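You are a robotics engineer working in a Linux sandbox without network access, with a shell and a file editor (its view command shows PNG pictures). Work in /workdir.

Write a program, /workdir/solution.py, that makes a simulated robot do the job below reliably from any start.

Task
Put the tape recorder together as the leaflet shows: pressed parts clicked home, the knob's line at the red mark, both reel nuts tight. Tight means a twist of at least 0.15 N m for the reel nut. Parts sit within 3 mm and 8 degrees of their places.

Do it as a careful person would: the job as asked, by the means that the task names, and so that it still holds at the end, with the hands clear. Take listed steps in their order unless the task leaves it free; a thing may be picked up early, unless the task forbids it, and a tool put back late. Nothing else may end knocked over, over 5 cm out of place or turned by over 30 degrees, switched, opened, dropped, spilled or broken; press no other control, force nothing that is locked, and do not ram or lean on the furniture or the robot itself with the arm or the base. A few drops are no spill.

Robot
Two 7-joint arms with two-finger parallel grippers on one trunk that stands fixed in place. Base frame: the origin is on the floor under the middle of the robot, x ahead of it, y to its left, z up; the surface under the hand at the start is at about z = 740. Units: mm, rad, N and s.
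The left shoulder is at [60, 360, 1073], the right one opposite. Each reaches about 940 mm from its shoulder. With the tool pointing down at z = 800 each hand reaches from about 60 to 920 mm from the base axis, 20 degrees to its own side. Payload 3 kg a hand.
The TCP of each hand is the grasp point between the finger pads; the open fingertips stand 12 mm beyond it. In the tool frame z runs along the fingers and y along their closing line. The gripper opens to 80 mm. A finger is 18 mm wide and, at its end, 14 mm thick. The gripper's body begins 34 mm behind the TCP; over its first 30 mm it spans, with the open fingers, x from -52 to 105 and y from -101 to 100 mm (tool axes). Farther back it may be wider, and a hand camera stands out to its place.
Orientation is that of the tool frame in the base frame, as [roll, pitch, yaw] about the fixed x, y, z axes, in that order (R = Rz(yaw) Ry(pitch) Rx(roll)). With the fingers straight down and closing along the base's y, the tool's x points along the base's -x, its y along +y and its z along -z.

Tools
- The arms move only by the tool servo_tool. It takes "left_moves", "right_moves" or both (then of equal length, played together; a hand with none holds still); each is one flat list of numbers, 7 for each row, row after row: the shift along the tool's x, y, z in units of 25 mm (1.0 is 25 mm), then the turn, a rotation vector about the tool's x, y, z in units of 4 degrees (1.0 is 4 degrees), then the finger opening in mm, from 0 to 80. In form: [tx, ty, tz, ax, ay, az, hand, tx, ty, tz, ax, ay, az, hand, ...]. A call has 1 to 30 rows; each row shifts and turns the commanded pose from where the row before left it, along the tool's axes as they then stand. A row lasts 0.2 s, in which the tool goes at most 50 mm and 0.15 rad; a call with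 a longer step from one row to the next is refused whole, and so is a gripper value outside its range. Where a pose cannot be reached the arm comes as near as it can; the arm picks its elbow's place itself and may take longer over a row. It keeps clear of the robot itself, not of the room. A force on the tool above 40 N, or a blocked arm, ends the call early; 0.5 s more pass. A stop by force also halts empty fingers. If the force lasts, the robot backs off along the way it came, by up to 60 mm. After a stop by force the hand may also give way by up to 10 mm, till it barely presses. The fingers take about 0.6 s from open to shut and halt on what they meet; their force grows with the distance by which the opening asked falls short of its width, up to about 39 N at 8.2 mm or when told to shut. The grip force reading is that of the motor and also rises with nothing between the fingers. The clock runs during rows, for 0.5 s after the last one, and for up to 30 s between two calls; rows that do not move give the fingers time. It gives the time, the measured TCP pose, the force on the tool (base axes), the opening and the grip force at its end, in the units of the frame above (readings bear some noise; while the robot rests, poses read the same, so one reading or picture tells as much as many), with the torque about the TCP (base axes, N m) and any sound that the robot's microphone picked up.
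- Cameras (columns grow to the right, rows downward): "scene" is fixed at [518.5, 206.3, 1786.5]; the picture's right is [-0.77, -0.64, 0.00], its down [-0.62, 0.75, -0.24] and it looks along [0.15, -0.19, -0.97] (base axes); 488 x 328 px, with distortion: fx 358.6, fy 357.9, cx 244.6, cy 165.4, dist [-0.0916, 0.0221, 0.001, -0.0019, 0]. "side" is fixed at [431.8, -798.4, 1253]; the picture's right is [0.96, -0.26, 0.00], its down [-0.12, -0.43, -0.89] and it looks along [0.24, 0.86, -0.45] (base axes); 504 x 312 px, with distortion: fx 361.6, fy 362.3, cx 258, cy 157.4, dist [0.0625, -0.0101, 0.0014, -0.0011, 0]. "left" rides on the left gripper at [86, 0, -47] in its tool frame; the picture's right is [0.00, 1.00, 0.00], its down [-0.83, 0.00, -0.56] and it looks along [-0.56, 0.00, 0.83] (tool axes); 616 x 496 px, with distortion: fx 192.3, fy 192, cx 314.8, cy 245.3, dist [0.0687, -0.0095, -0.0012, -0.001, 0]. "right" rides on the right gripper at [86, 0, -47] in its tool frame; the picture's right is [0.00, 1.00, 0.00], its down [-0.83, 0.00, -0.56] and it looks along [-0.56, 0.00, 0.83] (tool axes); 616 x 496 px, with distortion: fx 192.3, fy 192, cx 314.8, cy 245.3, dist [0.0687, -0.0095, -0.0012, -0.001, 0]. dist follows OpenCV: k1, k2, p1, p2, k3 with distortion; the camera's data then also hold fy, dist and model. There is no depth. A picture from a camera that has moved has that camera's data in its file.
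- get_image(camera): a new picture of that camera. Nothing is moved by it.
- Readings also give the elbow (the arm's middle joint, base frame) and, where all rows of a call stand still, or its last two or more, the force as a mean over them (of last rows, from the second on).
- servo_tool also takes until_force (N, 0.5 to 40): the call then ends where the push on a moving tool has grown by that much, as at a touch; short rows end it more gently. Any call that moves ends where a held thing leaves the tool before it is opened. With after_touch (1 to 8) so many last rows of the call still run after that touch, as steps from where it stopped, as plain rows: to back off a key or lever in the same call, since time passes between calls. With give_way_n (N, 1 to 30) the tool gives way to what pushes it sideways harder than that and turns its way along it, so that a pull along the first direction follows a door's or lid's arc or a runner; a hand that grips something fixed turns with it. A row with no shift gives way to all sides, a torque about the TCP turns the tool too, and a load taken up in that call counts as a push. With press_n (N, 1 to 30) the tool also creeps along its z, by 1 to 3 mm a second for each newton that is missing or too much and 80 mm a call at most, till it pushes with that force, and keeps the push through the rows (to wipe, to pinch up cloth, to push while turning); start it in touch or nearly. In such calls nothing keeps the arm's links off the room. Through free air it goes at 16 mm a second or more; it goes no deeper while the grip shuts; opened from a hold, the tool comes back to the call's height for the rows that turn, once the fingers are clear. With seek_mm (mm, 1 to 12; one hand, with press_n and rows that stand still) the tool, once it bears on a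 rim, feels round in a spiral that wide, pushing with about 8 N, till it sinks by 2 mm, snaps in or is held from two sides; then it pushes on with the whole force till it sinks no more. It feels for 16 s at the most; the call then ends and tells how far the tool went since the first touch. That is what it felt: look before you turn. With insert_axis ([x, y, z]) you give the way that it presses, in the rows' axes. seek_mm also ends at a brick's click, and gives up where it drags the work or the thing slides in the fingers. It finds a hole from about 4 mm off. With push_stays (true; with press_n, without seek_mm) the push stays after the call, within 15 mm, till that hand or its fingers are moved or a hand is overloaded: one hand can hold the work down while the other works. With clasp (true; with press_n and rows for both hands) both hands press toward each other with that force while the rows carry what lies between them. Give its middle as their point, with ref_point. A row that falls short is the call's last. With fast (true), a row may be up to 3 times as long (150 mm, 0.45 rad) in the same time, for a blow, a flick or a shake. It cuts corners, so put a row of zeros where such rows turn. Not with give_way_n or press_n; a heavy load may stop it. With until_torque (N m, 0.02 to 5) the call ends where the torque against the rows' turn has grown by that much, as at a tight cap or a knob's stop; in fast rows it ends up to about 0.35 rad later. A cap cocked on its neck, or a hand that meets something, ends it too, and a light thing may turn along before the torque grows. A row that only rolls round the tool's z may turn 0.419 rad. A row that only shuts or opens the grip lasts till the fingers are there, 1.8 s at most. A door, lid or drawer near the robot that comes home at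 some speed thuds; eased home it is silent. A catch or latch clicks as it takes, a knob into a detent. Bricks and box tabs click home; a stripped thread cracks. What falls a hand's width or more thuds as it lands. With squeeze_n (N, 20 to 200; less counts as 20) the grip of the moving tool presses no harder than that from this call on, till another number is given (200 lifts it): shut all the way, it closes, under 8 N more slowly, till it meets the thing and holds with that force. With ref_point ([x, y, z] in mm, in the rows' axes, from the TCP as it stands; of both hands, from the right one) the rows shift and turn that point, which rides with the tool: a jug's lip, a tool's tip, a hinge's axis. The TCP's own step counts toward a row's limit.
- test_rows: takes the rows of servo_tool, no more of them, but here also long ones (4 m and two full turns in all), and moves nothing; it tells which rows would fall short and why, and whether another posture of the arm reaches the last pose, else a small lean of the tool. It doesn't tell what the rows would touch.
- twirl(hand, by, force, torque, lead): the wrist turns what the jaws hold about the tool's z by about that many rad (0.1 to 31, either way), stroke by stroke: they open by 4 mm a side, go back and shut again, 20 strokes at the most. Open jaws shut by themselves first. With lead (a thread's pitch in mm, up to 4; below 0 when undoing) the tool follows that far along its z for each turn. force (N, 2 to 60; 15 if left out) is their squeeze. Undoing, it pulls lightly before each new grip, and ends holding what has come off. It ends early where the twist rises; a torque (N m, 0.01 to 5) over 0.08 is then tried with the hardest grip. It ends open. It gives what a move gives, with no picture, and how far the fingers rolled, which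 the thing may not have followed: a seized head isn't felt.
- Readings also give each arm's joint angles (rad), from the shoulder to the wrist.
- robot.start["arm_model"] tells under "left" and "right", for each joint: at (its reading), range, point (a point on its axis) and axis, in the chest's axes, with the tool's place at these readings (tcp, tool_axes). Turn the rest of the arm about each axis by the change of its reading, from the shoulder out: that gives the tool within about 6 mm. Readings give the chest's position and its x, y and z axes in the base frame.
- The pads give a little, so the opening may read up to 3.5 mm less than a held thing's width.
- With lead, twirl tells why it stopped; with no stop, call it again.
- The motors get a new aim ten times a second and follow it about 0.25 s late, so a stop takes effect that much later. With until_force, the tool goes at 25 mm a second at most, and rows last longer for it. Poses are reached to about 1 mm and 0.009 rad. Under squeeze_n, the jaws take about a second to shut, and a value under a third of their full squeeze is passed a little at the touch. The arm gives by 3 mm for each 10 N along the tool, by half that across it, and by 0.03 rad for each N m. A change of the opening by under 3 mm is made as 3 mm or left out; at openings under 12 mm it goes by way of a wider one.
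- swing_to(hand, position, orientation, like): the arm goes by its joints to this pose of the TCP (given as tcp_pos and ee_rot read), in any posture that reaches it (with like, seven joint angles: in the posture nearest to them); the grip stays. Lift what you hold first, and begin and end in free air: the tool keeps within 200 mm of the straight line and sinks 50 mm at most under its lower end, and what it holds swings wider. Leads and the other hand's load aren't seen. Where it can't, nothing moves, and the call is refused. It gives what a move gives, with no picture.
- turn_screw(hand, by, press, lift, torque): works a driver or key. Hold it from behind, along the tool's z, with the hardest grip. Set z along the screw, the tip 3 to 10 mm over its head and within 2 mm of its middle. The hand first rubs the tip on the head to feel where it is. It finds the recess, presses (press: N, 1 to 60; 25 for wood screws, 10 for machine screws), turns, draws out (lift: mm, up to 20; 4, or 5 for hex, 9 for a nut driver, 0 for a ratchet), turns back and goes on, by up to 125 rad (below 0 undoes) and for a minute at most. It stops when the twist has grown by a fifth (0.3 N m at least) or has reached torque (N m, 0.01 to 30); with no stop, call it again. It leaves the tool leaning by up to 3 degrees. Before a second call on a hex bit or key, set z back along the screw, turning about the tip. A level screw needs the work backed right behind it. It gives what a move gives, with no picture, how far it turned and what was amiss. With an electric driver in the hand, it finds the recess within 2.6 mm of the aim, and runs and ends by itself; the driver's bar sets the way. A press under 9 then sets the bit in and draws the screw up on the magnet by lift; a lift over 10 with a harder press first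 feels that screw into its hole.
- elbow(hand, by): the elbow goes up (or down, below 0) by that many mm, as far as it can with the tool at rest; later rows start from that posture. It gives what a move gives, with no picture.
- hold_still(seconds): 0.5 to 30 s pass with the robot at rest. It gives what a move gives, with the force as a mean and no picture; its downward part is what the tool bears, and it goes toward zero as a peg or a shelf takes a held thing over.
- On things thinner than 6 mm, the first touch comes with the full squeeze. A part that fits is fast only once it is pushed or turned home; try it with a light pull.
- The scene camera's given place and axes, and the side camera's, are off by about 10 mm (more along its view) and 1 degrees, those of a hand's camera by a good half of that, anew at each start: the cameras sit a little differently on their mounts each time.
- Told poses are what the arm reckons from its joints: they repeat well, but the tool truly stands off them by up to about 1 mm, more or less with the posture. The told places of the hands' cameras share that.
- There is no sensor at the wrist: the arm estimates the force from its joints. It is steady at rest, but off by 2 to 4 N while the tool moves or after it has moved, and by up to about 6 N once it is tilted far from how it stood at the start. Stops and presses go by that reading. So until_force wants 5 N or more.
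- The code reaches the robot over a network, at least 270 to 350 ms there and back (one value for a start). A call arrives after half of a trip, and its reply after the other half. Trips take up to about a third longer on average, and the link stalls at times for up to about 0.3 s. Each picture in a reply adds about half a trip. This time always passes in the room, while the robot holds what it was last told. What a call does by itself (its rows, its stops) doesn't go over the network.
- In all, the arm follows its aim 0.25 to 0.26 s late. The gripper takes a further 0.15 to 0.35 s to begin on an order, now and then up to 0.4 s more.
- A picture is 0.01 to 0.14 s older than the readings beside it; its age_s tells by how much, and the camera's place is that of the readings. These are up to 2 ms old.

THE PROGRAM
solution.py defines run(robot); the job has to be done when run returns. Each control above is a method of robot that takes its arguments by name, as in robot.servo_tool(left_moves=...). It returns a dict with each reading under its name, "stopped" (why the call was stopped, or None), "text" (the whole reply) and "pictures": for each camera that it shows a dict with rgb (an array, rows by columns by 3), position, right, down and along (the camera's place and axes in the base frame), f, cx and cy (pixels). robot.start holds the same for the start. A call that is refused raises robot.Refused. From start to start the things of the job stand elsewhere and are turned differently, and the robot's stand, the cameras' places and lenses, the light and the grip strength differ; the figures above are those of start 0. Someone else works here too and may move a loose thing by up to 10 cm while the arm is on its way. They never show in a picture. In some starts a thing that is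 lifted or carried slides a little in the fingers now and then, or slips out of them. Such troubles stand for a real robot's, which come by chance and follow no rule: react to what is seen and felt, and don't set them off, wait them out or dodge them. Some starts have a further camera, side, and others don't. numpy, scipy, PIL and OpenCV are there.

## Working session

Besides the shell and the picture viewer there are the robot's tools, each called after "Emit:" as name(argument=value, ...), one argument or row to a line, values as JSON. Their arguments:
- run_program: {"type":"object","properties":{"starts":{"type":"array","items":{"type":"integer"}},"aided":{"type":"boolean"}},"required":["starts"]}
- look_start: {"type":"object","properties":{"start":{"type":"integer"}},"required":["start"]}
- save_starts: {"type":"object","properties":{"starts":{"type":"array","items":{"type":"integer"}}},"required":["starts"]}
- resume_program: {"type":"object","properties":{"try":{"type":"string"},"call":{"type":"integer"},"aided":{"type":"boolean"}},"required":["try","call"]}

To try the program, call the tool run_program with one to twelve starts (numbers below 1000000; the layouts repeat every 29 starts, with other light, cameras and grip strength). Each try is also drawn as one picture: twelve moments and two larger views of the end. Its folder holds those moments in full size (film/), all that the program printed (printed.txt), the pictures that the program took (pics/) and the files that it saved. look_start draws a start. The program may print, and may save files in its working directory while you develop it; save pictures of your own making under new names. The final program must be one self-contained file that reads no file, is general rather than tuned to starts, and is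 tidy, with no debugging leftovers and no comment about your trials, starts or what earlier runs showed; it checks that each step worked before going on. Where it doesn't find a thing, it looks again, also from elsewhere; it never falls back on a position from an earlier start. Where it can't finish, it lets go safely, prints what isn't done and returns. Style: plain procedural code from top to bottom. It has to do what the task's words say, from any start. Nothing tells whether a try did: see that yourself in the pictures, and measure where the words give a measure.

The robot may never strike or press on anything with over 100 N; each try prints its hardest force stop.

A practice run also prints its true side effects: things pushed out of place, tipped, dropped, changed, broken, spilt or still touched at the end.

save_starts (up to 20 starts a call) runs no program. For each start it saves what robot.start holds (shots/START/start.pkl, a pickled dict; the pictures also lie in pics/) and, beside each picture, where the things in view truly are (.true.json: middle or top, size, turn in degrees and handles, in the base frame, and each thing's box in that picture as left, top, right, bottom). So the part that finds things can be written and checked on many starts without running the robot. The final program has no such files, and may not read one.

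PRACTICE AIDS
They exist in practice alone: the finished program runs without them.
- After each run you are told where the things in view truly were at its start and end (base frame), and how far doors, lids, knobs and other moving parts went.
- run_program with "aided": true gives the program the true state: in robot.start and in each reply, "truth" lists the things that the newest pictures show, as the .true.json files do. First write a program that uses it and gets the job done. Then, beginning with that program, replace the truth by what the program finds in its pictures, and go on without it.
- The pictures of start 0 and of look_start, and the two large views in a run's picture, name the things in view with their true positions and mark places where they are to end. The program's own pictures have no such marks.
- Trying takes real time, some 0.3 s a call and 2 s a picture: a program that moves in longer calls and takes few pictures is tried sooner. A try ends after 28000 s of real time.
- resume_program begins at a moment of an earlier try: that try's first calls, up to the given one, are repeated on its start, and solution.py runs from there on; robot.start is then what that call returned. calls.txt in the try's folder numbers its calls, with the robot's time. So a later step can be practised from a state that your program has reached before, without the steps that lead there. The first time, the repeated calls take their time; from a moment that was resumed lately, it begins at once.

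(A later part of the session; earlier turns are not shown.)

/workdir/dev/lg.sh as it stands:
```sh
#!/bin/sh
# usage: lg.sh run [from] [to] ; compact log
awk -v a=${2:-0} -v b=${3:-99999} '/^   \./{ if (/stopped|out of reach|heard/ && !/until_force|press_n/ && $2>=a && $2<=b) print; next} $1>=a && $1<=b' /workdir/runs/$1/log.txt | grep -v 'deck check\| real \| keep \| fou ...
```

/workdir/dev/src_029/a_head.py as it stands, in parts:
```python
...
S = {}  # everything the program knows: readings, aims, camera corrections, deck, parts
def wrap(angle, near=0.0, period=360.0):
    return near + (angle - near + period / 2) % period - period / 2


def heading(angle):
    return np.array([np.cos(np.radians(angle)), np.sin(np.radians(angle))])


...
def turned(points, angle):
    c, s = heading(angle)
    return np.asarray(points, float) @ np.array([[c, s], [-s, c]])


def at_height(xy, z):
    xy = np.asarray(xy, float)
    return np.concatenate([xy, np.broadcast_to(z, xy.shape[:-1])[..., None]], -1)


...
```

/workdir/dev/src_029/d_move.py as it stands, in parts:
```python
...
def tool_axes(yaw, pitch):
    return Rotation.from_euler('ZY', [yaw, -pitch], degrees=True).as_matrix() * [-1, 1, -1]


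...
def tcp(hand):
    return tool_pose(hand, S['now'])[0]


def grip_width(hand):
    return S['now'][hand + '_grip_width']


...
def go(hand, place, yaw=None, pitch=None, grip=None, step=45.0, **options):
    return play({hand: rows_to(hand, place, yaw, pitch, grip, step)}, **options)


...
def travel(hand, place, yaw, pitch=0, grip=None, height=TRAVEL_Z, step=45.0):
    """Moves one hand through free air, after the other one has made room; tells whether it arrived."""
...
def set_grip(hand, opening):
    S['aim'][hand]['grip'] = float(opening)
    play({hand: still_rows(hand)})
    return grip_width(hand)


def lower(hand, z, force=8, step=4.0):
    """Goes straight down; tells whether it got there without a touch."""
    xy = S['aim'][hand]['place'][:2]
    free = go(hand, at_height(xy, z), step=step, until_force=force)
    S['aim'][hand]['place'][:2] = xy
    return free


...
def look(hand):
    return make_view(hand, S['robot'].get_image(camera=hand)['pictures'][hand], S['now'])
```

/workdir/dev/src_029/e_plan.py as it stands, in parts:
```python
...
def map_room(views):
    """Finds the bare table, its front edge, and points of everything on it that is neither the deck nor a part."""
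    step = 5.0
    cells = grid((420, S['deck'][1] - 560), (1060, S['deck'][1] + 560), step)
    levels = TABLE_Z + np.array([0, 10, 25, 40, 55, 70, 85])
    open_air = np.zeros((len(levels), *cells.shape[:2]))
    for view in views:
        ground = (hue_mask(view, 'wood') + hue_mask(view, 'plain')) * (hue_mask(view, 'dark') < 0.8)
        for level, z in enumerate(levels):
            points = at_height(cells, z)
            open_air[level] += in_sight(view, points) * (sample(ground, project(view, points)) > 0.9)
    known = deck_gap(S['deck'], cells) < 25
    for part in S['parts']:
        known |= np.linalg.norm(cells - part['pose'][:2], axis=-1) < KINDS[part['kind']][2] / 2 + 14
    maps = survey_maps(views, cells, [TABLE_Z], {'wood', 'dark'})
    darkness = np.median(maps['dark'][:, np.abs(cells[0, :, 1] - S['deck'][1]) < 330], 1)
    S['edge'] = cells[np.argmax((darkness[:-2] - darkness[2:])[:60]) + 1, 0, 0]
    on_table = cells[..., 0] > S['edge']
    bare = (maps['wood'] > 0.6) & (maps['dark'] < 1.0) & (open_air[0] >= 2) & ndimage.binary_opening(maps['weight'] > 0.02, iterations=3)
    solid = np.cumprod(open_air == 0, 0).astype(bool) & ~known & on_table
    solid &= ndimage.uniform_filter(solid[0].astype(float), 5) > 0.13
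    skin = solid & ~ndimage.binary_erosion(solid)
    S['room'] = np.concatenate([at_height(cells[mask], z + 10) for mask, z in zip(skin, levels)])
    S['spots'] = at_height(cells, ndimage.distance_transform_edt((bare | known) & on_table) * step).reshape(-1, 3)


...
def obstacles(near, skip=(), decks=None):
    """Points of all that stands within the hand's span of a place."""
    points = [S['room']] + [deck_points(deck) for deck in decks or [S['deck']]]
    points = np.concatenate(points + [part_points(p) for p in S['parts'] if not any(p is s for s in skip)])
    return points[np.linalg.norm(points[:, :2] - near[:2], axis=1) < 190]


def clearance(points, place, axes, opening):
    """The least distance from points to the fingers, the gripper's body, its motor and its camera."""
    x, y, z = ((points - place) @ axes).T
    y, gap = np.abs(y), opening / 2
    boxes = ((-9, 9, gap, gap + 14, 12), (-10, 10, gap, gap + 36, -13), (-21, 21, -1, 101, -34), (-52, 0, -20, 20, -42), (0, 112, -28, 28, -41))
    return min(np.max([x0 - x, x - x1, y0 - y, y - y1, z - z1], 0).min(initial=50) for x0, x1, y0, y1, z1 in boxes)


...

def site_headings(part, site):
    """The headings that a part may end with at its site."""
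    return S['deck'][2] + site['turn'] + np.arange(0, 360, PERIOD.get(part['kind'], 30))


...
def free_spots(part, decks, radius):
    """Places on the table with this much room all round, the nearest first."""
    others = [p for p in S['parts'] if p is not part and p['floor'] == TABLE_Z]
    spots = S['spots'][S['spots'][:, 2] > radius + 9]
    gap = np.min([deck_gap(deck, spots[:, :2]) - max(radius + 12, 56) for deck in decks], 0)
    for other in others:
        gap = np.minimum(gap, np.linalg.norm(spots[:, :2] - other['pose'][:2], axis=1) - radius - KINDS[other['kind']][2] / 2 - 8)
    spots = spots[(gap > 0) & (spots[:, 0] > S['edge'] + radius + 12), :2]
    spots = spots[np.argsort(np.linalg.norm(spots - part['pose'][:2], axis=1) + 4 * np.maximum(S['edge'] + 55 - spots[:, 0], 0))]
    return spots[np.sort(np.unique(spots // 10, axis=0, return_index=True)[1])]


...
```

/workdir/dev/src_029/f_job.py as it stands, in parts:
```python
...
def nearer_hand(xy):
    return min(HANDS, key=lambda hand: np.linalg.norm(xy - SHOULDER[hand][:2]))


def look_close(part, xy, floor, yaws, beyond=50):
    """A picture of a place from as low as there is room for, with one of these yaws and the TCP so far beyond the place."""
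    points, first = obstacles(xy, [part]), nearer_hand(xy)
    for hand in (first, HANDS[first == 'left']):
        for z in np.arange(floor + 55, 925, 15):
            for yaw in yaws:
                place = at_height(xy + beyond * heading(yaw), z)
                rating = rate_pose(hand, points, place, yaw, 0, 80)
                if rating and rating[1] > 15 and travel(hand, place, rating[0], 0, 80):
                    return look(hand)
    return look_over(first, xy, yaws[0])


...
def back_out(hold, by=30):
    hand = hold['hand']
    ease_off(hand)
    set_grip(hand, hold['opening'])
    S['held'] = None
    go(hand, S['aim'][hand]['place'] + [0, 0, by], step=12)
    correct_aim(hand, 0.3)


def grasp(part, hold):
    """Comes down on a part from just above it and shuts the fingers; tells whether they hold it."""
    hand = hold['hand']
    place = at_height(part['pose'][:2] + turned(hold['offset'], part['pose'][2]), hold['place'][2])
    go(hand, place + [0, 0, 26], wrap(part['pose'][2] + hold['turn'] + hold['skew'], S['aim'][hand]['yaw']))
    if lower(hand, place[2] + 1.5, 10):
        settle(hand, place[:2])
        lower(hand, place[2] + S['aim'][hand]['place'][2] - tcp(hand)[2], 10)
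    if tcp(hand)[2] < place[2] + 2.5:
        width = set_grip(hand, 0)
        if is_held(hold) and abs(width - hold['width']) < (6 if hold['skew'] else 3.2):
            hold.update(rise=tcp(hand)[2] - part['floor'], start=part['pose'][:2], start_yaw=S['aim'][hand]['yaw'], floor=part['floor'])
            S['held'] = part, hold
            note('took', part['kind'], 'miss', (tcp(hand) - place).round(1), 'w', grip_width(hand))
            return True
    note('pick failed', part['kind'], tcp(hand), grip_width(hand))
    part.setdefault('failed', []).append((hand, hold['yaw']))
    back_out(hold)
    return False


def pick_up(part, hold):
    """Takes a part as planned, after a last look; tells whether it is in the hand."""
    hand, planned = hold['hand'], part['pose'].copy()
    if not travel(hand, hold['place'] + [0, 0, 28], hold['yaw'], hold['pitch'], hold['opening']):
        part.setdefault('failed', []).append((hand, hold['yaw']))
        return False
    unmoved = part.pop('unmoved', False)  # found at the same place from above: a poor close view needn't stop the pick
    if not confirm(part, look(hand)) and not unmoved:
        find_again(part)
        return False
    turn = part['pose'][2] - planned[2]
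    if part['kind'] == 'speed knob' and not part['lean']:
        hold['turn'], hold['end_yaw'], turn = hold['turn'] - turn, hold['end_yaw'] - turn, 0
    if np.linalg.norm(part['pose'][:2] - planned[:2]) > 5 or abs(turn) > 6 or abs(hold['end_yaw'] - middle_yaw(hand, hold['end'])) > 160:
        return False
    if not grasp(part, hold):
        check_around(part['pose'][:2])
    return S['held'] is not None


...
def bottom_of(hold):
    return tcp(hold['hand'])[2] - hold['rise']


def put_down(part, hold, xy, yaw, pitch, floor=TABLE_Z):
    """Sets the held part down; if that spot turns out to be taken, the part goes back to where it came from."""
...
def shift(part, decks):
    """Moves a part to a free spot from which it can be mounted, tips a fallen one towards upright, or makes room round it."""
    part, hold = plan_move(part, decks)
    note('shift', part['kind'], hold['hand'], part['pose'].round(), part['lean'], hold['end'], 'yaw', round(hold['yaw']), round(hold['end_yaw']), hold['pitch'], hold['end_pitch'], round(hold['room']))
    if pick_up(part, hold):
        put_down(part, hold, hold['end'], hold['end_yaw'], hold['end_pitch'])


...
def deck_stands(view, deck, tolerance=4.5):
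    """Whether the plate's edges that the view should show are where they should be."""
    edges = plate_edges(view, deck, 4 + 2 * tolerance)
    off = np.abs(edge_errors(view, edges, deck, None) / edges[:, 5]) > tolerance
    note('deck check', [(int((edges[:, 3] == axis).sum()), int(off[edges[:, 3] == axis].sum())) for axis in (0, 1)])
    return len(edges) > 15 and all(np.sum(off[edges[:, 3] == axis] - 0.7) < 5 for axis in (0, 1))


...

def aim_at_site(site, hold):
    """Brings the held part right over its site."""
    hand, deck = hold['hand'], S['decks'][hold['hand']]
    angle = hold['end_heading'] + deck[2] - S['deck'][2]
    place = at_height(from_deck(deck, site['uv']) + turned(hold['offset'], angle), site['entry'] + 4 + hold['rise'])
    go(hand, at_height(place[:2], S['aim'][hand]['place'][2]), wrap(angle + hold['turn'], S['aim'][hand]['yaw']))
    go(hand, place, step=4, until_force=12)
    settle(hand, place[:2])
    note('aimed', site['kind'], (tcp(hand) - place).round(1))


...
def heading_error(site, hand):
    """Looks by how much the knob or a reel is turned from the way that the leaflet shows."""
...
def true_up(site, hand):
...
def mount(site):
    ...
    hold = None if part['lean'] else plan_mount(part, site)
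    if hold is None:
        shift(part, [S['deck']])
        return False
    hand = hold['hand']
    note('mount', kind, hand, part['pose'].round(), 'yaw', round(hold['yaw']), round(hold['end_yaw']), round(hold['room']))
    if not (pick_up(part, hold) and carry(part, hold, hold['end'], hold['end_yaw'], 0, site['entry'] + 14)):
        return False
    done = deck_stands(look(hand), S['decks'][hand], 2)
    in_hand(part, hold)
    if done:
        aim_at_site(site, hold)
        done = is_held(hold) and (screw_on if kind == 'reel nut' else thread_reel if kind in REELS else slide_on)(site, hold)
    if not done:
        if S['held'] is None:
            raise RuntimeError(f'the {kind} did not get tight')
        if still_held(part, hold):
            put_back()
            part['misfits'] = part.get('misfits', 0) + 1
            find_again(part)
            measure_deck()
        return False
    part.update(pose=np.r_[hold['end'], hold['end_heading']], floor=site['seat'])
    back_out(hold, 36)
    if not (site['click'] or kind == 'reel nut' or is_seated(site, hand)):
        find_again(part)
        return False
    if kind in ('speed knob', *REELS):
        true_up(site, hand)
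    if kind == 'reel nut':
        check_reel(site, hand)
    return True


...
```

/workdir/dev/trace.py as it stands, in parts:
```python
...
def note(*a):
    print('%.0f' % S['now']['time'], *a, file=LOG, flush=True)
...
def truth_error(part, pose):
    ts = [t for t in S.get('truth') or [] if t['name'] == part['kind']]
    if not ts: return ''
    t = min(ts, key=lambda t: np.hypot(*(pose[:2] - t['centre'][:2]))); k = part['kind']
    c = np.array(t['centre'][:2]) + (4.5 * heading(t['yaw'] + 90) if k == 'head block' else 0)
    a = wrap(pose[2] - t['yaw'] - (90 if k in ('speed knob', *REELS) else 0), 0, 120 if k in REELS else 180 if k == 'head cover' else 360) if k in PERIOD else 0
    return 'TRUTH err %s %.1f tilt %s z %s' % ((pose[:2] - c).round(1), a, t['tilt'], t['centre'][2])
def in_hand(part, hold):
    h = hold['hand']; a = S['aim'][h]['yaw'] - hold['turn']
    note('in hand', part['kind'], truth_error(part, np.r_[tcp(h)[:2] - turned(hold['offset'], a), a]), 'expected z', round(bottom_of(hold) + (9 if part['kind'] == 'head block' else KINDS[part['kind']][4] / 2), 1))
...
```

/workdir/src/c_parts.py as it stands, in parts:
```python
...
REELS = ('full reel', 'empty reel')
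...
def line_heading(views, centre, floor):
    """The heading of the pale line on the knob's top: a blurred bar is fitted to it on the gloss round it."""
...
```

View /workdir/dev/m.png

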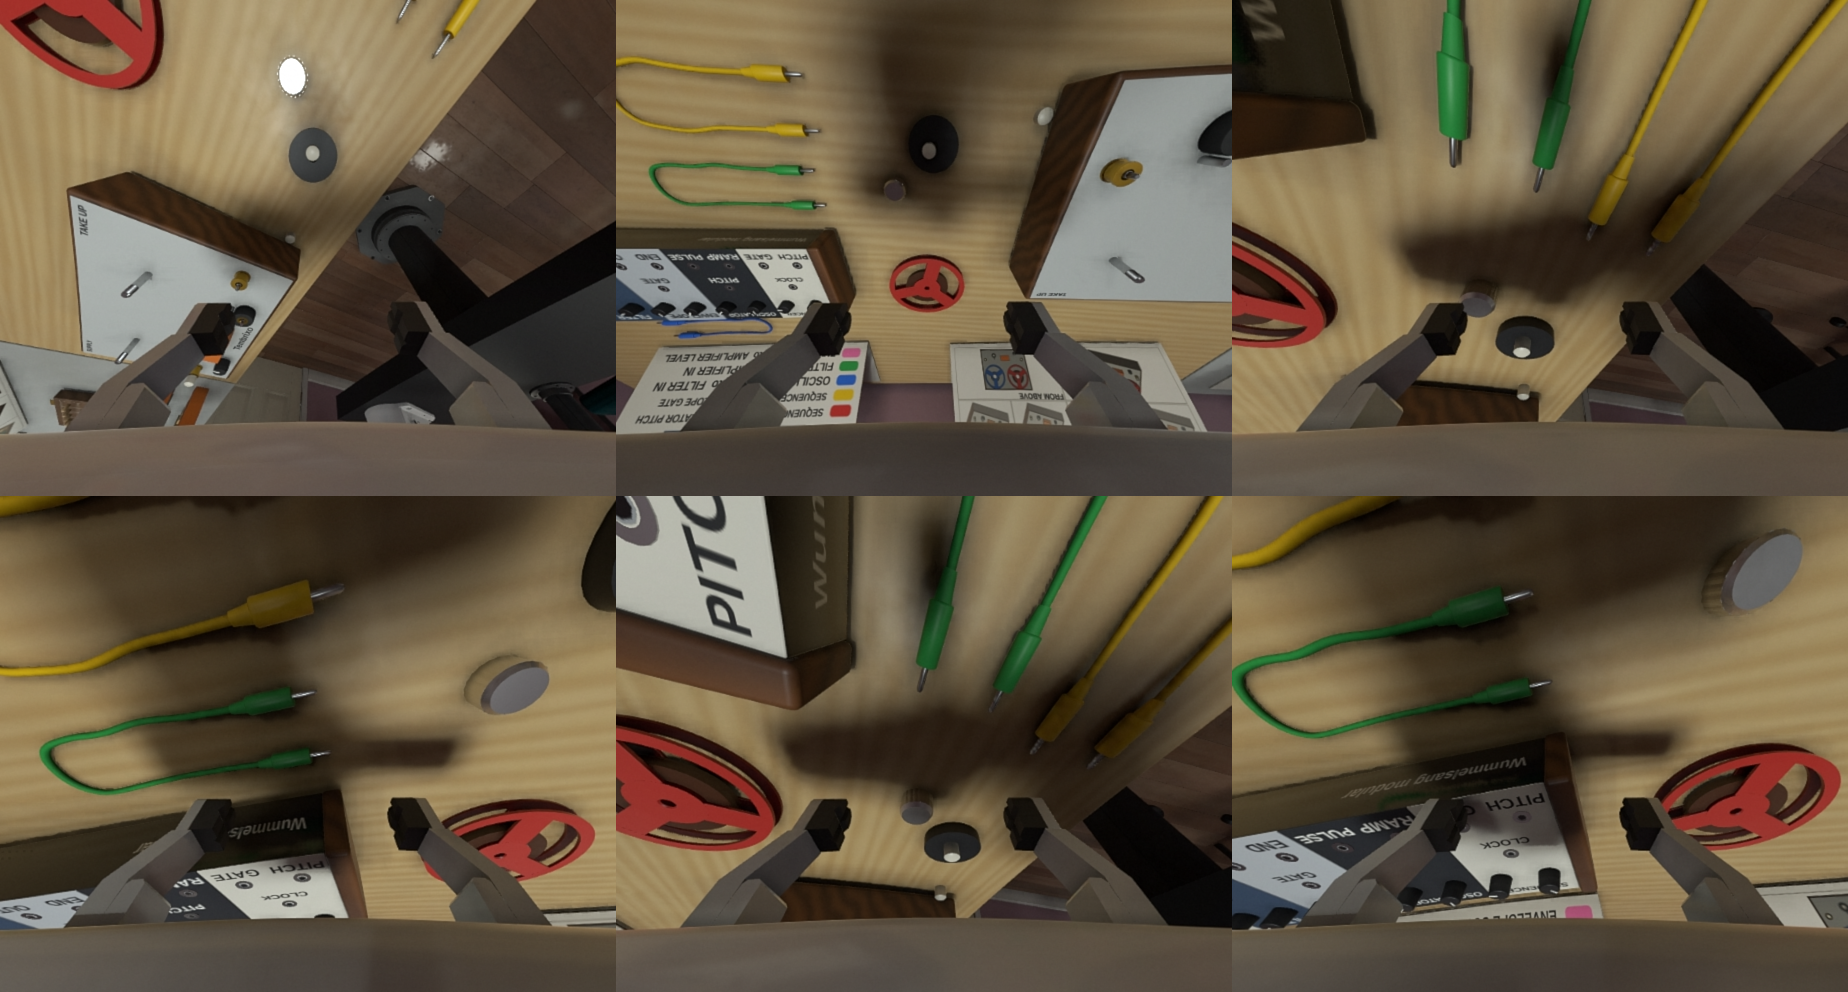

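```bash
cd /workdir && for r in 150 153 165 168 170 173; do echo == $r; grep 'INJECTED\|ORACLE\|SITE FAILED' runs/029_start$r/log.txt | sed 's/np.float[0-9]*//g; s/array//g; s/  */ /g' | cut -c1-150 | head -24; done
```

```text
== 150
433 ORACLE good head block truth [595.0, 241.0, 749.0] 40.0 0 740.0 mine True [591.73 243.54 39.45] 0 740.0
661 INJECTED wall guide roller [701.6 219.5 859.9] uv [-155. -12.]
687 ORACLE good guide roller truth [701.0, 220.0, 747.0] -5.0 0 740.0 mine True [701.03 219.68 0. ] 0 740.0
807 INJECTED platter roller cap [ 708. -194.7 823.1] uv [259. -3.]
890 ORACLE good roller cap truth [707.0, -194.0, 756.0] -127.0 0 750.0 mine True [ 707.57 -194.19 -0. ] 0 750.0
945 INJECTED wall roller cap [674.4 -89.1 859.4] uv [154. -38.]
971 ORACLE good roller cap truth [675.0, -90.0, 746.0] -108.0 0 740.0 mine True [674.92 -89.84 0. ] 0 740.0
1044 SITE FAILED roller cap there is no room to take or to put down the roller cap
1070 INJECTED deck roller cap [682.5 -14.3 883.6] uv [ 79. -30.]
1089 ORACLE good roller cap truth [681.0, -14.0, 818.0] -78.0 0 812.0 mine True [681.66 -12.84 0. ] 0 812.0
1165 ORACLE good reel platter truth [907.0, 305.0, 745.0] 176.0 0 740.0 mine True [907.46 303.78 0. ] 0 740.0
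1348 INJECTED reel reel nut [752.3 152.5 891.3] uv [-88. 39.]
1365 ORACLE good reel nut truth [753.0, 153.0, 841.0] 163.0 0 833.0 mine True [752.74 152.12 0. ] 0 833.5
1409 INJECTED reel reel nut [719.8 -3.7 892.4] uv [68. 7.]
1552 ORACLE BAD reel nut truth [717.0, -3.0, 825.0] -134.0 27 810.0 mine False [719.8 -3.7 0. ] 0 812.0
1566 SITE FAILED reel nut there is no room to take or to put down the reel nut
== 153
508 INJECTED wall guide roller [693.9 268.4 859.9] uv [-157. -18.]
535 ORACLE good guide roller truth [694.0, 269.0, 747.0] 165.0 0 740.0 mine True [693.45 269.41 0. ] 0 740.0
652 INJECTED deck roller cap [704.1 179.6 884.1] uv [-68. -8.]
670 ORACLE good roller cap truth [703.0, 179.0, 818.0] -15.0 0 812.0 mine True [703.65 178.89 -0. ] 0 812.0
731 ORACLE good roller cap truth [741.0, 399.0, 746.0] -38.0 0 740.0 mine True [741.12 398.66 -0. ] 0 740.0
753 INJECTED platter roller cap [615.6 333.6 822.8] uv [-222. -95.]
778 ORACLE good roller cap truth [613.0, 336.0, 756.0] -39.0 0 750.0 mine True [613.26 335.7 0. ] 0 750.0
833 INJECTED wall roller cap [634.8 -43.7 858.8] uv [155. -80.]
856 ORACLE good roller cap truth [636.0, -44.0, 746.0] 53.0 0 740.0 mine True [635.75 -44.1 0. ] 0 740.0
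856 SITE FAILED roller cap there is no room to take or to put down the roller cap
1072 INJECTED reel reel nut [772.8 177.5 891.4] uv [-65. 60.]
1089 ORACLE good reel nut truth [781.0, 188.0, 841.0] -38.0 0 833.0 mine True [781.56 187.33 0. ] 0 833.5
1108 INJECTED reel reel nut [787.7 157.3 892. ] uv [-44. 75.]
1126 ORACLE BAD reel nut truth [787.0, 158.0, 840.0] 12.0 6 830.0 mine True [786.95 158.13 0. ] 0 833.5
1216 INJECTED reel reel nut [785.2 28.9 890.4] uv [84. 71.]
1358 ORACLE BAD reel nut truth [764.0, 175.0, 846.0] 48.0 89 828.0 mine False [785.2 28.9 0. ] 0 812.0
1426 ORACLE good reel nut truth [850.0, 325.0, 753.0] 9.0 88 740.0 mine True [849.99 326.34 13.47] 90 740.0
1461 ORACLE good reel nut truth [850.0, 325.0, 753.0] 9.0 88 740.0 mine True [852.29 326.65 9.44] 90 740.0
1517 ORACLE good reel nut truth [851.0, 322.0, 753.0] 10.0 89 740.0 mine True [852.62 323.14 16.68] 90 740.0
1565 ORACLE good reel nut truth [846.0, 333.0, 753.0] 11.0 89 740.0 mine True [845.25 333.95 12.92] 90 740.0
1618 ORACLE good reel nut truth [851.0, 328.0, 753.0] 8.0 88 740.0 mine True [853.35 329.11 9.39] 90 740.0
1660 ORACLE good reel nut truth [851.0, 328.0, 753.0] 8.0 88 740.0 mine True [853.33 328.83 9.94] 90 740.0
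1719 ORACLE good reel nut truth [846.0, 328.0, 753.0] 8.0 88 740.0 mine True [848.04 329.41 9.7 ] 90 740.0
1754 ORACLE good reel nut truth [846.0, 328.0, 753.0] 8.0 88 740.0 mine True [847.93 329.42 7.81] 90 740.0
== 165
508 ORACLE good head cover truth [737.0, -227.0, 752.0] -180.0 0 740.0 mine True [ 736.94 -226.07 179.88] 0 740.0
643 INJECTED wall guide roller [629. 233.6 860. ] uv [-158. -80.]
670 ORACLE good guide roller truth [628.0, 235.0, 747.0] -41.0 0 740.0 mine True [628.33 234.69 0. ] 0 740.0
792 INJECTED wall roller cap [664.1 229.2 859.2] uv [-153. -45.]
819 ORACLE good roller cap truth [593.0, 227.0, 746.0] -105.0 0 740.0 mine True [593.09 227.02 -0. ] 0 740.0
897 INJECTED deck roller cap [674.7 132. 885. ] uv [-56. -35.]
915 ORACLE good roller cap truth [675.0, 132.0, 818.0] 101.0 0 812.0 mine True [674.82 131.48 0. ] 0 812.0
967 INJECTED platter roller cap [ 598.5 -128.7 824.2] uv [ 204. -111.]
998 ORACLE good roller cap truth [627.0, -82.0, 747.0] -47.0 90 740.0 mine True [627.52 -81.26 132.09] -90 740.0
998 SITE FAILED roller cap there is no room to take or to put down the roller cap
1115 ORACLE good full reel truth [660.0, -239.0, 746.0] -131.0 0 740.0 mine True [ 659.18 -238.32 -40.98] 0 740.0
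1236 INJECTED reel reel nut [728.4 143.1 891.9] uv [-67. 19.]
1330 ORACLE good reel nut truth [727.0, 144.0, 841.0] -98.0 11 831.0 mine True [725.19 143.63 0. ] 0 833.5
1354 ORACLE good reel nut truth [727.0, 144.0, 841.0] -98.0 11 831.0 mine True [726.17 143.7 -0. ] 0 833.5
1402 INJECTED reel reel nut [759.8 31.7 892.3] uv [44. 50.]
1550 ORACLE BAD reel nut truth [777.0, 35.0, 825.0] -165.0 87 808.0 mine False [759.8 31.7 0. ] 0 812.0
1562 SITE FAILED reel nut there is no room to take or to put down the reel nut
== 168
176 ORACLE good head block truth [662.0, 100.0, 749.0] 98.0 0 740.0 mine True [657.77 99.08 98.15] 0 740.0
602 INJECTED wall guide roller [688.5 250.3 859.2] uv [-158. -24.]
627 ORACLE good guide roller truth [689.0, 251.0, 747.0] 3.0 0 740.0 mine True [688.73 250.27 -0. ] 0 740.0
745 INJECTED wall roller cap [632.1 -62.8 859.2] uv [156. -80.]
771 ORACLE good roller cap truth [632.0, -63.0, 746.0] 52.0 0 740.0 mine True [632.37 -62.48 0. ] 0 740.0
771 SITE FAILED roller cap there is no room to take or to put down the roller cap
806 ORACLE good roller cap truth [627.0, 280.0, 746.0] 55.0 0 740.0 mine True [627.34 279.44 0. ] 0 740.0
849 INJECTED deck roller cap [718.7 177.9 884.2] uv [-85. 6.]
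871 ORACLE good roller cap truth [718.0, 178.0, 818.0] -34.0 0 812.0 mine True [718.42 176.76 0. ] 0 812.0
920 INJECTED platter roller cap [ 715.1 -119.7 823.4] uv [212. 3.]
947 ORACLE good roller cap truth [715.0, -119.0, 756.0] 80.0 0 750.0 mine True [ 714.77 -119.18 0. ] 0 750.0
1168 INJECTED reel reel nut [763.1 132.2 892.4] uv [-39. 51.]
1185 ORACLE BAD reel nut truth [769.0, 125.0, 825.0] -152.0 88 808.0 mine True [772.2 132.33 -0. ] 0 833.5
1197 SITE FAILED reel nut there is no room to take or to put down the reel nut
1226 INJECTED reel reel nut [741. -21.4 891.7] uv [114. 29.]
1246 ORACLE good reel nut truth [742.0, -18.0, 841.0] -62.0 0 833.0 mine True [741.91 -17.37 -0. ] 0 833.5
1281 ORACLE good reel nut truth [742.0, -18.0, 841.0] -62.0 0 833.0 mine True [741.6 -16.95 0. ] 0 833.5
== 170
258 ORACLE good roller cap truth [695.0, -57.0, 746.0] -173.0 0 740.0 mine True [694.49 -57.98 -0. ] 0 740.0
332 ORACLE good roller cap truth [711.0, 346.0, 746.0] -133.0 0 740.0 mine True [711.01 346.72 0. ] 0 740.0
623 INJECTED wall guide roller [792.2 364.9 905.1] uv [-293. 85.]
646 ORACLE good guide roller truth [739.0, 438.0, 749.0] -115.0 90 740.0 mine True [738.99 437.82 65.55] 90 740.0
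693 ORACLE good guide roller truth [742.0, 393.0, 749.0] -39.0 90 740.0 mine True [741.76 393.03 141.13] 90 740.0
736 ORACLE good guide roller truth [732.0, 388.0, 747.0] -6.0 180 740.0 mine True [732.58 387.75 0. ] 0 740.0
831 INJECTED wall roller cap [621.9 -85. 859.9] uv [155. -87.]
857 ORACLE BAD roller cap truth [622.0, -84.0, 746.0] -133.0 0 740.0 mine True [622.38 -84.02 -0. ] 180 740.0
878 SITE FAILED roller cap there is no room to take or to put down the roller cap
902 INJECTED deck roller cap [655. 165.4 882.6] uv [-95. -53.]
920 ORACLE good roller cap truth [655.0, 165.0, 818.0] -93.0 0 812.0 mine True [654.95 164.62 -0. ] 0 812.0
974 INJECTED platter roller cap [ 649. -197.4 791. ] uv [268. -61.]
1063 ORACLE good roller cap truth [649.0, -197.0, 756.0] -107.0 0 750.0 mine True [ 649.09 -197.59 0. ] 0 750.0
1213 ORACLE good full reel truth [846.0, -205.0, 746.0] -32.0 0 740.0 mine True [ 845.75 -205.42 58.09] 0 740.0
1318 INJECTED reel reel nut [767.1 172.9 891.7] uv [-102. 59.]
1449 ORACLE BAD reel nut truth [772.0, 180.0, 825.0] -36.0 88 809.0 mine False [767.1 172.9 0. ] 0 812.0
1460 SITE FAILED reel nut there is no room to take or to put down the reel nut
1489 INJECTED reel reel nut [763.7 -23.3 890.4] uv [95. 55.]
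1636 ORACLE BAD reel nut truth [770.0, -30.0, 825.0] -152.0 90 807.0 mine False [763.7 -23.3 0. ] 0 812.0
1650 SITE FAILED reel nut there is no room to take or to put down the reel nut
== 173
108 ORACLE good head block truth [644.0, 171.0, 749.0] -15.0 0 740.0 mine True [644.86 175.05 344.72] 0 740.0
535 ORACLE BAD head cover truth [647.0, -190.0, 752.0] -129.0 0 740.0 mine True [ 643.95 -194.37 51.55] 0 740.0
634 INJECTED wall guide roller [682.6 222.5 860.5] uv [-157. -24.]
659 ORACLE good guide roller truth [683.0, 222.0, 747.0] 70.0 0 740.0 mine True [682.36 222.5 -0. ] 0 740.0
773 INJECTED wall roller cap [630.6 -89. 859.2] uv [154. -81.]
795 ORACLE good roller cap truth [705.0, -86.0, 746.0] 79.0 0 740.0 mine True [705.32 -85.66 0. ] 0 740.0
795 SITE FAILED roller cap there is no room to take or to put down the roller cap
820 INJECTED deck roller cap [697.2 -18.9 883.2] uv [ 85. -14.]
845 ORACLE good roller cap truth [697.0, -19.0, 818.0] -66.0 0 812.0 mine True [697.38 -19.12 -0. ] 0 812.0
901 INJECTED platter roller cap [593.1 244.8 904.4] uv [-181. -114.]
943 ORACLE good roller cap truth [591.0, 240.0, 747.0] 152.0 86 740.0 mine True [590.81 240.98 -19.06] 90 740.0
1001 ORACLE good roller cap truth [630.0, 313.0, 747.0] -36.0 86 740.0 mine True [630.3 312.13 152.48] 90 740.0
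1060 ORACLE good roller cap truth [617.0, 366.0, 747.0] -52.0 86 740.0 mine True [617.85 366.42 138.14] -90 740.0
1115 ORACLE good roller cap truth [615.0, 368.0, 746.0] 67.0 0 740.0 mine True [614.97 367.67 -0. ] 0 740.0
1364 INJECTED reel reel nut [765. 137.1 890.5] uv [-70. 57.]
1380 ORACLE good reel nut truth [774.0, 136.0, 841.0] 80.0 0 833.0 mine True [774.4 136.2 -0. ] 0 833.5
1429 INJECTED reel reel nut [760.9 38.3 904.1] uv [29. 51.]
1555 ORACLE BAD reel nut truth [773.0, 30.0, 825.0] -13.0 87 808.0 mine True [778.01 31.27 0. ] 180 833.5
1566 SITE FAILED reel nut there is no room to take or to put down the reel nut
```

```bash
cd /workdir && W=190 dev/lg.sh 029_start153 1358 1570 | grep -v 'stances\|places'; echo; W=190 dev/lg.sh 029_start150 971 1044 | grep -v 'stances\|places'; sed -n 548,560p runs/029_start150/log.txt | cut -c1-170; cat dev/cover.py | head -60
```

```text
1358 examined reel nut 0.29 [637.86 47.72 -0. ] 812.0 0 E [-137.1 41.7] 0.0 tilt 89 z 825.0
1358 ORACLE BAD reel nut truth [764.0, 175.0, 846.0] 48.0 89 828.0 mine False [785.2 28.9 0. ] 0 812.0
1370 examined reel nut 0.7 [769.13 178.13 0. ] 828.0 0 E [5.1 3.1] 0.0 tilt 89 z 846.0
1370 shift reel nut left [764. 175. 48.] 90 [850. 319.26] yaw -42 -80 0 0 4
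1377 confirm reel nut 0.56 [ 4.5 -3.4] 0 E [ 4.5 -3.4] 0.0 tilt 89 z 846.0
1377 shift reel nut left [769. 172. 48.] 90 [850. 319.26] yaw -42 -80 0 0 4
1381 confirm reel nut 0.58 [-0. 0.2] 0 E [ 4.5 -3.1] 0.0 tilt 89 z 846.0
1389 took reel nut miss [-0.9 -0. 0. ] w 24.9
1397 put reel nut -0.5
1421 examined reel nut 0.78 [849.99 326.34 13.47] 740.0 90 E [-0. 1.3] 0.0 tilt 88 z 753.0
1426 ORACLE good reel nut truth [850.0, 325.0, 753.0] 9.0 88 740.0 mine True [849.99 326.34 13.47] 90 740.0
1426 shift reel nut left [850. 326. 13.] 90 [850. 324.26] yaw -77 -80 0 0 21
1430 confirm reel nut 0.41 [-0.3 2.4] 0 E [-0.3 3.7] 0.0 tilt 88 z 753.0
1451 examined reel nut 0.68 [852.29 326.65 9.44] 740.0 90 E [2.3 1.7] 0.0 tilt 88 z 753.0
1461 ORACLE good reel nut truth [850.0, 325.0, 753.0] 9.0 88 740.0 mine True [852.29 326.65 9.44] 90 740.0
1461 shift reel nut left [852. 327. 9.] 90 [850. 324.26] yaw -81 -80 15 15 21
1471 confirm reel nut 0.3 [-2. 0.2] 0 E [0.3 1.9] 0.0 tilt 88 z 753.0
1480 took reel nut miss [ 0.1 -0.4 -0. ] w 25.2
1488 put reel nut 0.0
1513 examined reel nut 0.77 [852.62 323.14 16.68] 740.0 90 E [1.6 1.1] 0.0 tilt 89 z 753.0
1517 ORACLE good reel nut truth [851.0, 322.0, 753.0] 10.0 89 740.0 mine True [852.62 323.14 16.68] 90 740.0
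1517 shift reel nut left [853. 323. 17.] 90 [845. 334.26] yaw -73 -80 15 15 19
1522 confirm reel nut 0.34 [-1.5 -0.3] 0 E [0.1 0.8] 0.0 tilt 89 z 753.0
1529 took reel nut miss [-0. 0.4 -0. ] w 25.2
1537 put reel nut 0.0
1560 examined reel nut 0.66 [845.25 333.95 12.92] 740.0 90 E [-0.7 1. ] 0.0 tilt 89 z 753.0
1565 ORACLE good reel nut truth [846.0, 333.0, 753.0] 11.0 89 740.0 mine True [845.25 333.95 12.92] 90 740.0
1565 shift reel nut left [845. 334. 13.] 90 [850. 329.26] yaw -77 -80 0 0 20
1569 confirm reel nut 0.4 [0.7 2.4] 0 E [-0.1 3.3] 0.0 tilt 89 z 753.0

971 examined roller cap 0.88 [674.92 -89.84 0. ] 740.0 0 E [-0.1 0.2] 0.0 tilt 0 z 746.0
971 ORACLE good roller cap truth [675.0, -90.0, 746.0] -108.0 0 740.0 mine True [674.92 -89.84 0. ] 0 740.0
971 shift reel platter right [ 710. -186. 20.] 0 [ 740. -159.7] yaw 120 110 0 0 23
982 confirm reel platter 0.94 [0.1 0.2] 0 E [0.2 0.6] 0.0 tilt 0 z 745.0
989 took reel platter miss [-0.2 0.2 -0.3] w 52.9
996 put reel platter 0.1
998 confirm reel platter 0.99 [-0.2 -1.2] 0 E [-0.2 0.1] 0.0 tilt 0 z 745.0
998 shift roller cap right [675. -90. 0.] 0 [ 655. -144.7] yaw -80 -60 -45 -45 2
 . 1009.1 r p[682.6, -99.0, 813.5] F[0.6, -0.3, 1.9] w23.0 stopped in row 9 (right hand): the force on the tool passed its limit at 52 N (the readings are from after the stop); the commanded
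1009 shift roller cap right [675. -90. 0.] 0 [ 655. -144.7] yaw -80 -60 -45 -45 2
 . 1013.2 r p[679.5, -98.0, 814.1] F[-3.5, -1.1, 6.5] w21.7 stopped in row 12 (right hand): the force on the tool passed its limit at 50 N (the readings are from after the stop); the command
1013 shift roller cap right [675. -90. 0.] 0 [ 655. -144.7] yaw -80 -60 -45 -45 2
1018 confirm roller cap 0.93 [0.5 0.7] 0 E [0.4 0.9] 0.0 tilt 0 z 746.0
1022 pick failed roller cap [676.4 -99.6 760.6] 24.6
1044 SITE FAILED roller cap there is no room to take or to put down the roller cap
1044 mount roller cap right [ 696. -266. 0.] yaw 90 90 24
   . 995.6 {'until_force': 6} r p[739.9, -160.1, 753.5] F[-2.4, 0.4, 1.4] w52.9
996 put reel platter 0.1
   . 996.8  r p[739.9, -160.0, 753.0] F[-2.3, -0.9, 2.3] w64.8
   . 998.2  r p[739.2, -160.1, 781.9] F[-1.3, -0.8, 1.1] w65.0
998 confirm reel platter 0.99 [-0.2 -1.2] 0 TRUTH err [-0.2  0.1] 0.0 tilt 0 z 745.0
998 shift roller cap right [675. -90.   0.] 0 [ 655.  -144.7] yaw -80 -60 -45 -45 2
   . 1006.5  r p[682.6, -103.3, 885.6] F[-2.2, 0.4, -0.5] w24.9
   . 1009.1  r p[682.6, -99.0, 813.5] F[0.6, -0.3, 1.9] w23.0 stopped in row 9 (right hand): the force on the tool passed its limit at 52 N (the readings are from after t
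1009 shift roller cap right [675. -90.   0.] 0 [ 655.  -144.7] yaw -80 -60 -45 -45 2
   . 1013.2  r p[679.5, -98.0, 814.1] F[-3.5, -1.1, 6.5] w21.7 stopped in row 12 (right hand): the force on the tool passed its limit at 50 N (the readings are from after
1013 shift roller cap right [675. -90.   0.] 0 [ 655.  -144.7] yaw -80 -60 -45 -45 2
   . 1017.5  r p[675.3, -100.0, 782.4] F[-2.5, -1.1, 1.1] w25.1
1018 confirm roller cap 0.93 [0.5 0.7] 0 TRUTH err [0.4 0.9] 0.0 tilt 0 z 746.0
"""planner coverage for dropped parts: cover.py N [seed] [near]"""
from off import *
import copy, multiprocessing as mp, os
cv2.setNumThreads(1)
N=int(sys.argv[1]); seed=int(sys.argv[2]) if len(sys.argv)>2 else 0; NEAR=float(sys.argv[3]) if len(sys.argv)>3 else 999
G=source(*'abcdef'); S=G['S']; G['note']=lambda *a:None
states=[f for f in sorted(glob.glob('/workdir/runs/02[45]_*/state2.pkl'))]
KIND=['head block']*5+['reel platter']*3+['head cover']*2+['speed knob','pinch roller','guide roller','roller cap','reel nut','full reel','empty reel']
KIND=os.environ['KIND'].split(',') if 'KIND' in os.environ else KIND
def scenario(i):
    rng=np.random.default_rng([seed,i]); f=states[rng.integers(len(states))]; S.clear(); S.update(pickle.load(open(f,'rb'))); kind=KIND[rng.integers(len(KIND))]
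    sites=[s for s in S['sites'] if s['kind']==kind]; site=sites[rng.integers(len(sites))]
    for s in S['sites']:
        if s is site: break
        s['part'].update(pose=np.r_[G['from_deck'](S['deck'],s['uv']),S['deck'][2]+s['turn']],floor=s['seat']); s['done']=True
    part=site['part']; a=part['pose'][:2].copy(); b=G['from_deck'](S['deck'],site['uv']); L=G['KINDS'][kind]
    for _ in range(3000):
        lean=0 if kind in G['REELS']+('reel platter',) else rng.choice([0,90,-90,180] if kind in G['HOLLOW'] else [0,90])
        part.update(pose=np.r_[a+rng.uniform()*(b-a)+rng.normal(0,25,2),rng.uniform(0,360)],lean=int(lean),fell=True); P=G['part_points'](part)[:,:2]
        gap=G['deck_gap'](S['deck'],P).min()
        if gap<0.3 or gap>NEAR or P[:,0].min()<S['edge']: continue
        O=np.concatenate([G['part_points'](p) for p in S['parts'] if p is not part and p['floor']==740]+[S['room']])[:,:2]
        if G['cKDTree'](O).query(P)[0].min()>5: return f,part,site,gap
    return f,None,None,None
def job(i):
    f,part,site,gap=scenario(i)
    if part is None: return None
    t0=time.process_time(); desc=(i,f[14:-11],part['kind'],part['pose'].round(),part['lean'],round(gap)); steps=[]
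    for _ in range(12):
        if not part['lean'] and G['plan_mount'](part,site): return True,desc,steps,round(time.process_time()-t0)
        try: p,hold=G['plan_move'](part,[S['deck']])
        except RuntimeError: break
        steps.append((p['kind'] if p is not part else '',hold['pitch'],hold['end_pitch'],round(hold['room'])))
        p.update(pose=np.r_[hold['end'],hold['end_yaw']-hold['turn']])
        if hold['pitch']!=hold['end_pitch']: p['lean']=90 if p['lean']==180 else 0
    return False,desc,steps,round(time.process_time()-t0)
if __name__=='__main__':
    with mp.Pool(2) as P: R=[r for r in P.map(job,range(N),1) if r]
    for r in R:
        if not r[0] or r[3]>25: print(r)
    print(sum(r[0] for r in R),'of',len(R),'mean steps',np.mean([len(r[2]) for r in R]),'max t',max(r[3] for r in R))
```

```bash
cd /workdir && python - <<'EOF'
def sub(p, a, b):
    s=open(p).read(); assert s.count(a)==1,(p,a,s.count(a)); open(p,'w').write(s.replace(a,b))
E,F='src/e_plan.py','src/f_job.py'
# pale foreign things
sub(E,"""    S['spots'] = at_height(cells, ndimage""","""    pale = ndimage.binary_opening(~bare & ~known & on_table & (maps['weight'] > 0.02), iterations=4)
    S['doubtful'] = at_height(cells[pale], levels[-1])  # grey things can't be told from shadows, and may be tall
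    S['spots'] = at_height(cells, ndimage""")
sub(F,"""    points, first = obstacles(xy, [part]), nearer_hand(xy)
""","""    points, first = np.concatenate([obstacles(xy, [part]), S['doubtful']]), nearer_hand(xy)
""")
# spots that have been tried come last
sub(E,"""    spots = spots[np.argsort(np.linalg.norm(spots - part['pose'][:2], axis=1) + 4 * np.maximum(S['edge'] + 55 - spots[:, 0], 0))]
""","""    tried = sum(np.linalg.norm(spots - xy, axis=1) < 40 for xy in part.get('spots', [])[:-1])
    spots = spots[np.argsort(np.linalg.norm(spots - part['pose'][:2], axis=1) + 4 * np.maximum(S['edge'] + 55 - spots[:, 0], 0) + 300 * tried)]
""")
sub(E,'''"""Places on the table with this much room all round, the nearest first."""''','''"""Places on the table with this much room all round: the nearest first, and those that were of no use before last."""''')
sub(F,"""    if pick_up(part, hold):
        put_down(""","""    if pick_up(part, hold):
        part.setdefault('spots', []).extend([hold['end']] * (hold['pitch'] == hold['end_pitch']))
        put_down(""")
# way in beside the deck's wall
sub(E,"""def site_headings(part, site):""",'''def side_step(part, hold):
    """A slanted hand with little room comes down and goes up this far beside its place."""
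    if not hold['pitch']:
        return np.zeros(3)
    points, axes = obstacles(part['pose'], [part]), tool_axes(hold['yaw'], hold['pitch'])
    steps = [at_height(by * heading(hold['yaw']), 0) for by in (0, -10, 10)]
    return max(steps, key=lambda step: min(clearance(points, hold['place'] + step, axes, hold['opening']), 7) - 2 * step.any())


def site_headings(part, site):''')
sub(F,"""    hand = hold['hand']
    place = at_height(part['pose'][:2] + turned(hold['offset'], part['pose'][2]), hold['place'][2])
    go(hand, place + [0, 0, 26], wrap(part['pose'][2] + hold['turn'] + hold['skew'], S['aim'][hand]['yaw']))
    if lower(hand, place[2] + 1.5, 10):
""","""    hand, aside = hold['hand'], side_step(part, hold)
    place = at_height(part['pose'][:2] + turned(hold['offset'], part['pose'][2]), hold['place'][2])
    go(hand, place + aside + [0, 0, 26], wrap(part['pose'][2] + hold['turn'] + hold['skew'], S['aim'][hand]['yaw']))
    if lower(hand, place[2] + 1.5, 10) and (not aside.any() or go(hand, place + [0, 0, 1.5], step=2, until_force=8)):
""")
sub(F,"""            note('took', part['kind'], 'miss', (tcp(hand) - place).round(1), 'w', grip_width(hand))
            return True
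    note('pick failed', part['kind'], tcp(hand), grip_width(hand))
    part.setdefault('failed', []).append((hand, hold['yaw']))
    back_out(hold)
    return False
""","""            note('took', part['kind'], 'miss', (tcp(hand) - place).round(1), 'w', grip_width(hand))
    if not S['held']:
        note('pick failed', part['kind'], tcp(hand), grip_width(hand))
        part.setdefault('failed', []).append((hand, hold['yaw']))
        set_grip(hand, hold['opening'])
    if aside.any():
        go(hand, S['aim'][hand]['place'] + aside + [0, 0, 2], step=3)
    if not S['held']:
        back_out(hold)
    return S['held'] is not None
""")
sub(F,"""    if not travel(hand, hold['place'] + [0, 0, 28], hold['yaw'], hold['pitch'], hold['opening']):""",
"""    if not travel(hand, hold['place'] + side_step(part, hold) + [0, 0, 28], hold['yaw'], hold['pitch'], hold['opening']):""")
# the knob
sub(F,"""def aim_at_site(site, hold):""",'''def read_held_knob(hold, view):
    """The knob can't be turned once it is home, so a turn that it has taken in the fingers is allowed for before."""
    hand = hold['hand']
    line = line_heading([view], tcp(hand)[:2], bottom_of(hold) + 0.5)
    slip = wrap(line + hold['turn'] - S['aim'][hand]['yaw'])
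    note('knob slip', round(slip, 1), truth_error(S['held'][0], np.r_[tcp(hand)[:2], line]))
    hold['turn'] -= slip - np.clip(slip / 2, -2.5, 2.5)  # the slanted view is no surer than that
    return abs(slip) < 25


def aim_at_site(site, hold):''')
sub(F,"""    done = deck_stands(look(hand), S['decks'][hand], 2)
    in_hand(part, hold)
    if done:
""","""    view = look(hand)
    in_hand(part, hold)
    done = deck_stands(view, S['decks'][hand], 2) and (kind != 'speed knob' or read_held_knob(hold, view))
    if done:
""")
sub(F,"""    if kind in ('speed knob', *REELS):
        true_up(site, hand)
""","""    if kind == 'speed knob' and abs(heading_error(site, hand)) > 8:
        raise RuntimeError('the speed knob has clicked home off its mark')
    if kind in REELS:
        true_up(site, hand)
""")
EOF
grep -n "S\['held'\]" src/f_job.py | head -40
```

```text
221:    S['held'] = None
238:            S['held'] = part, hold
240:    if not S['held']:
246:    if not S['held']:
248:    return S['held'] is not None
268:    return S['held'] is not None
277:    S['held'] = None
326:    part, hold = S['held']
439:    note('knob slip', round(slip, 1), truth_error(S['held'][0], np.r_[tcp(hand)[:2], line]))
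493:    place, early, S['held'] = tcp(hand), 0, None
615:        if S['held'] is None:
650:            if step == 'put back' and S['held']:
652:            elif step == 'let go' and S['held']:
653:                hold = S['held'][1]
```

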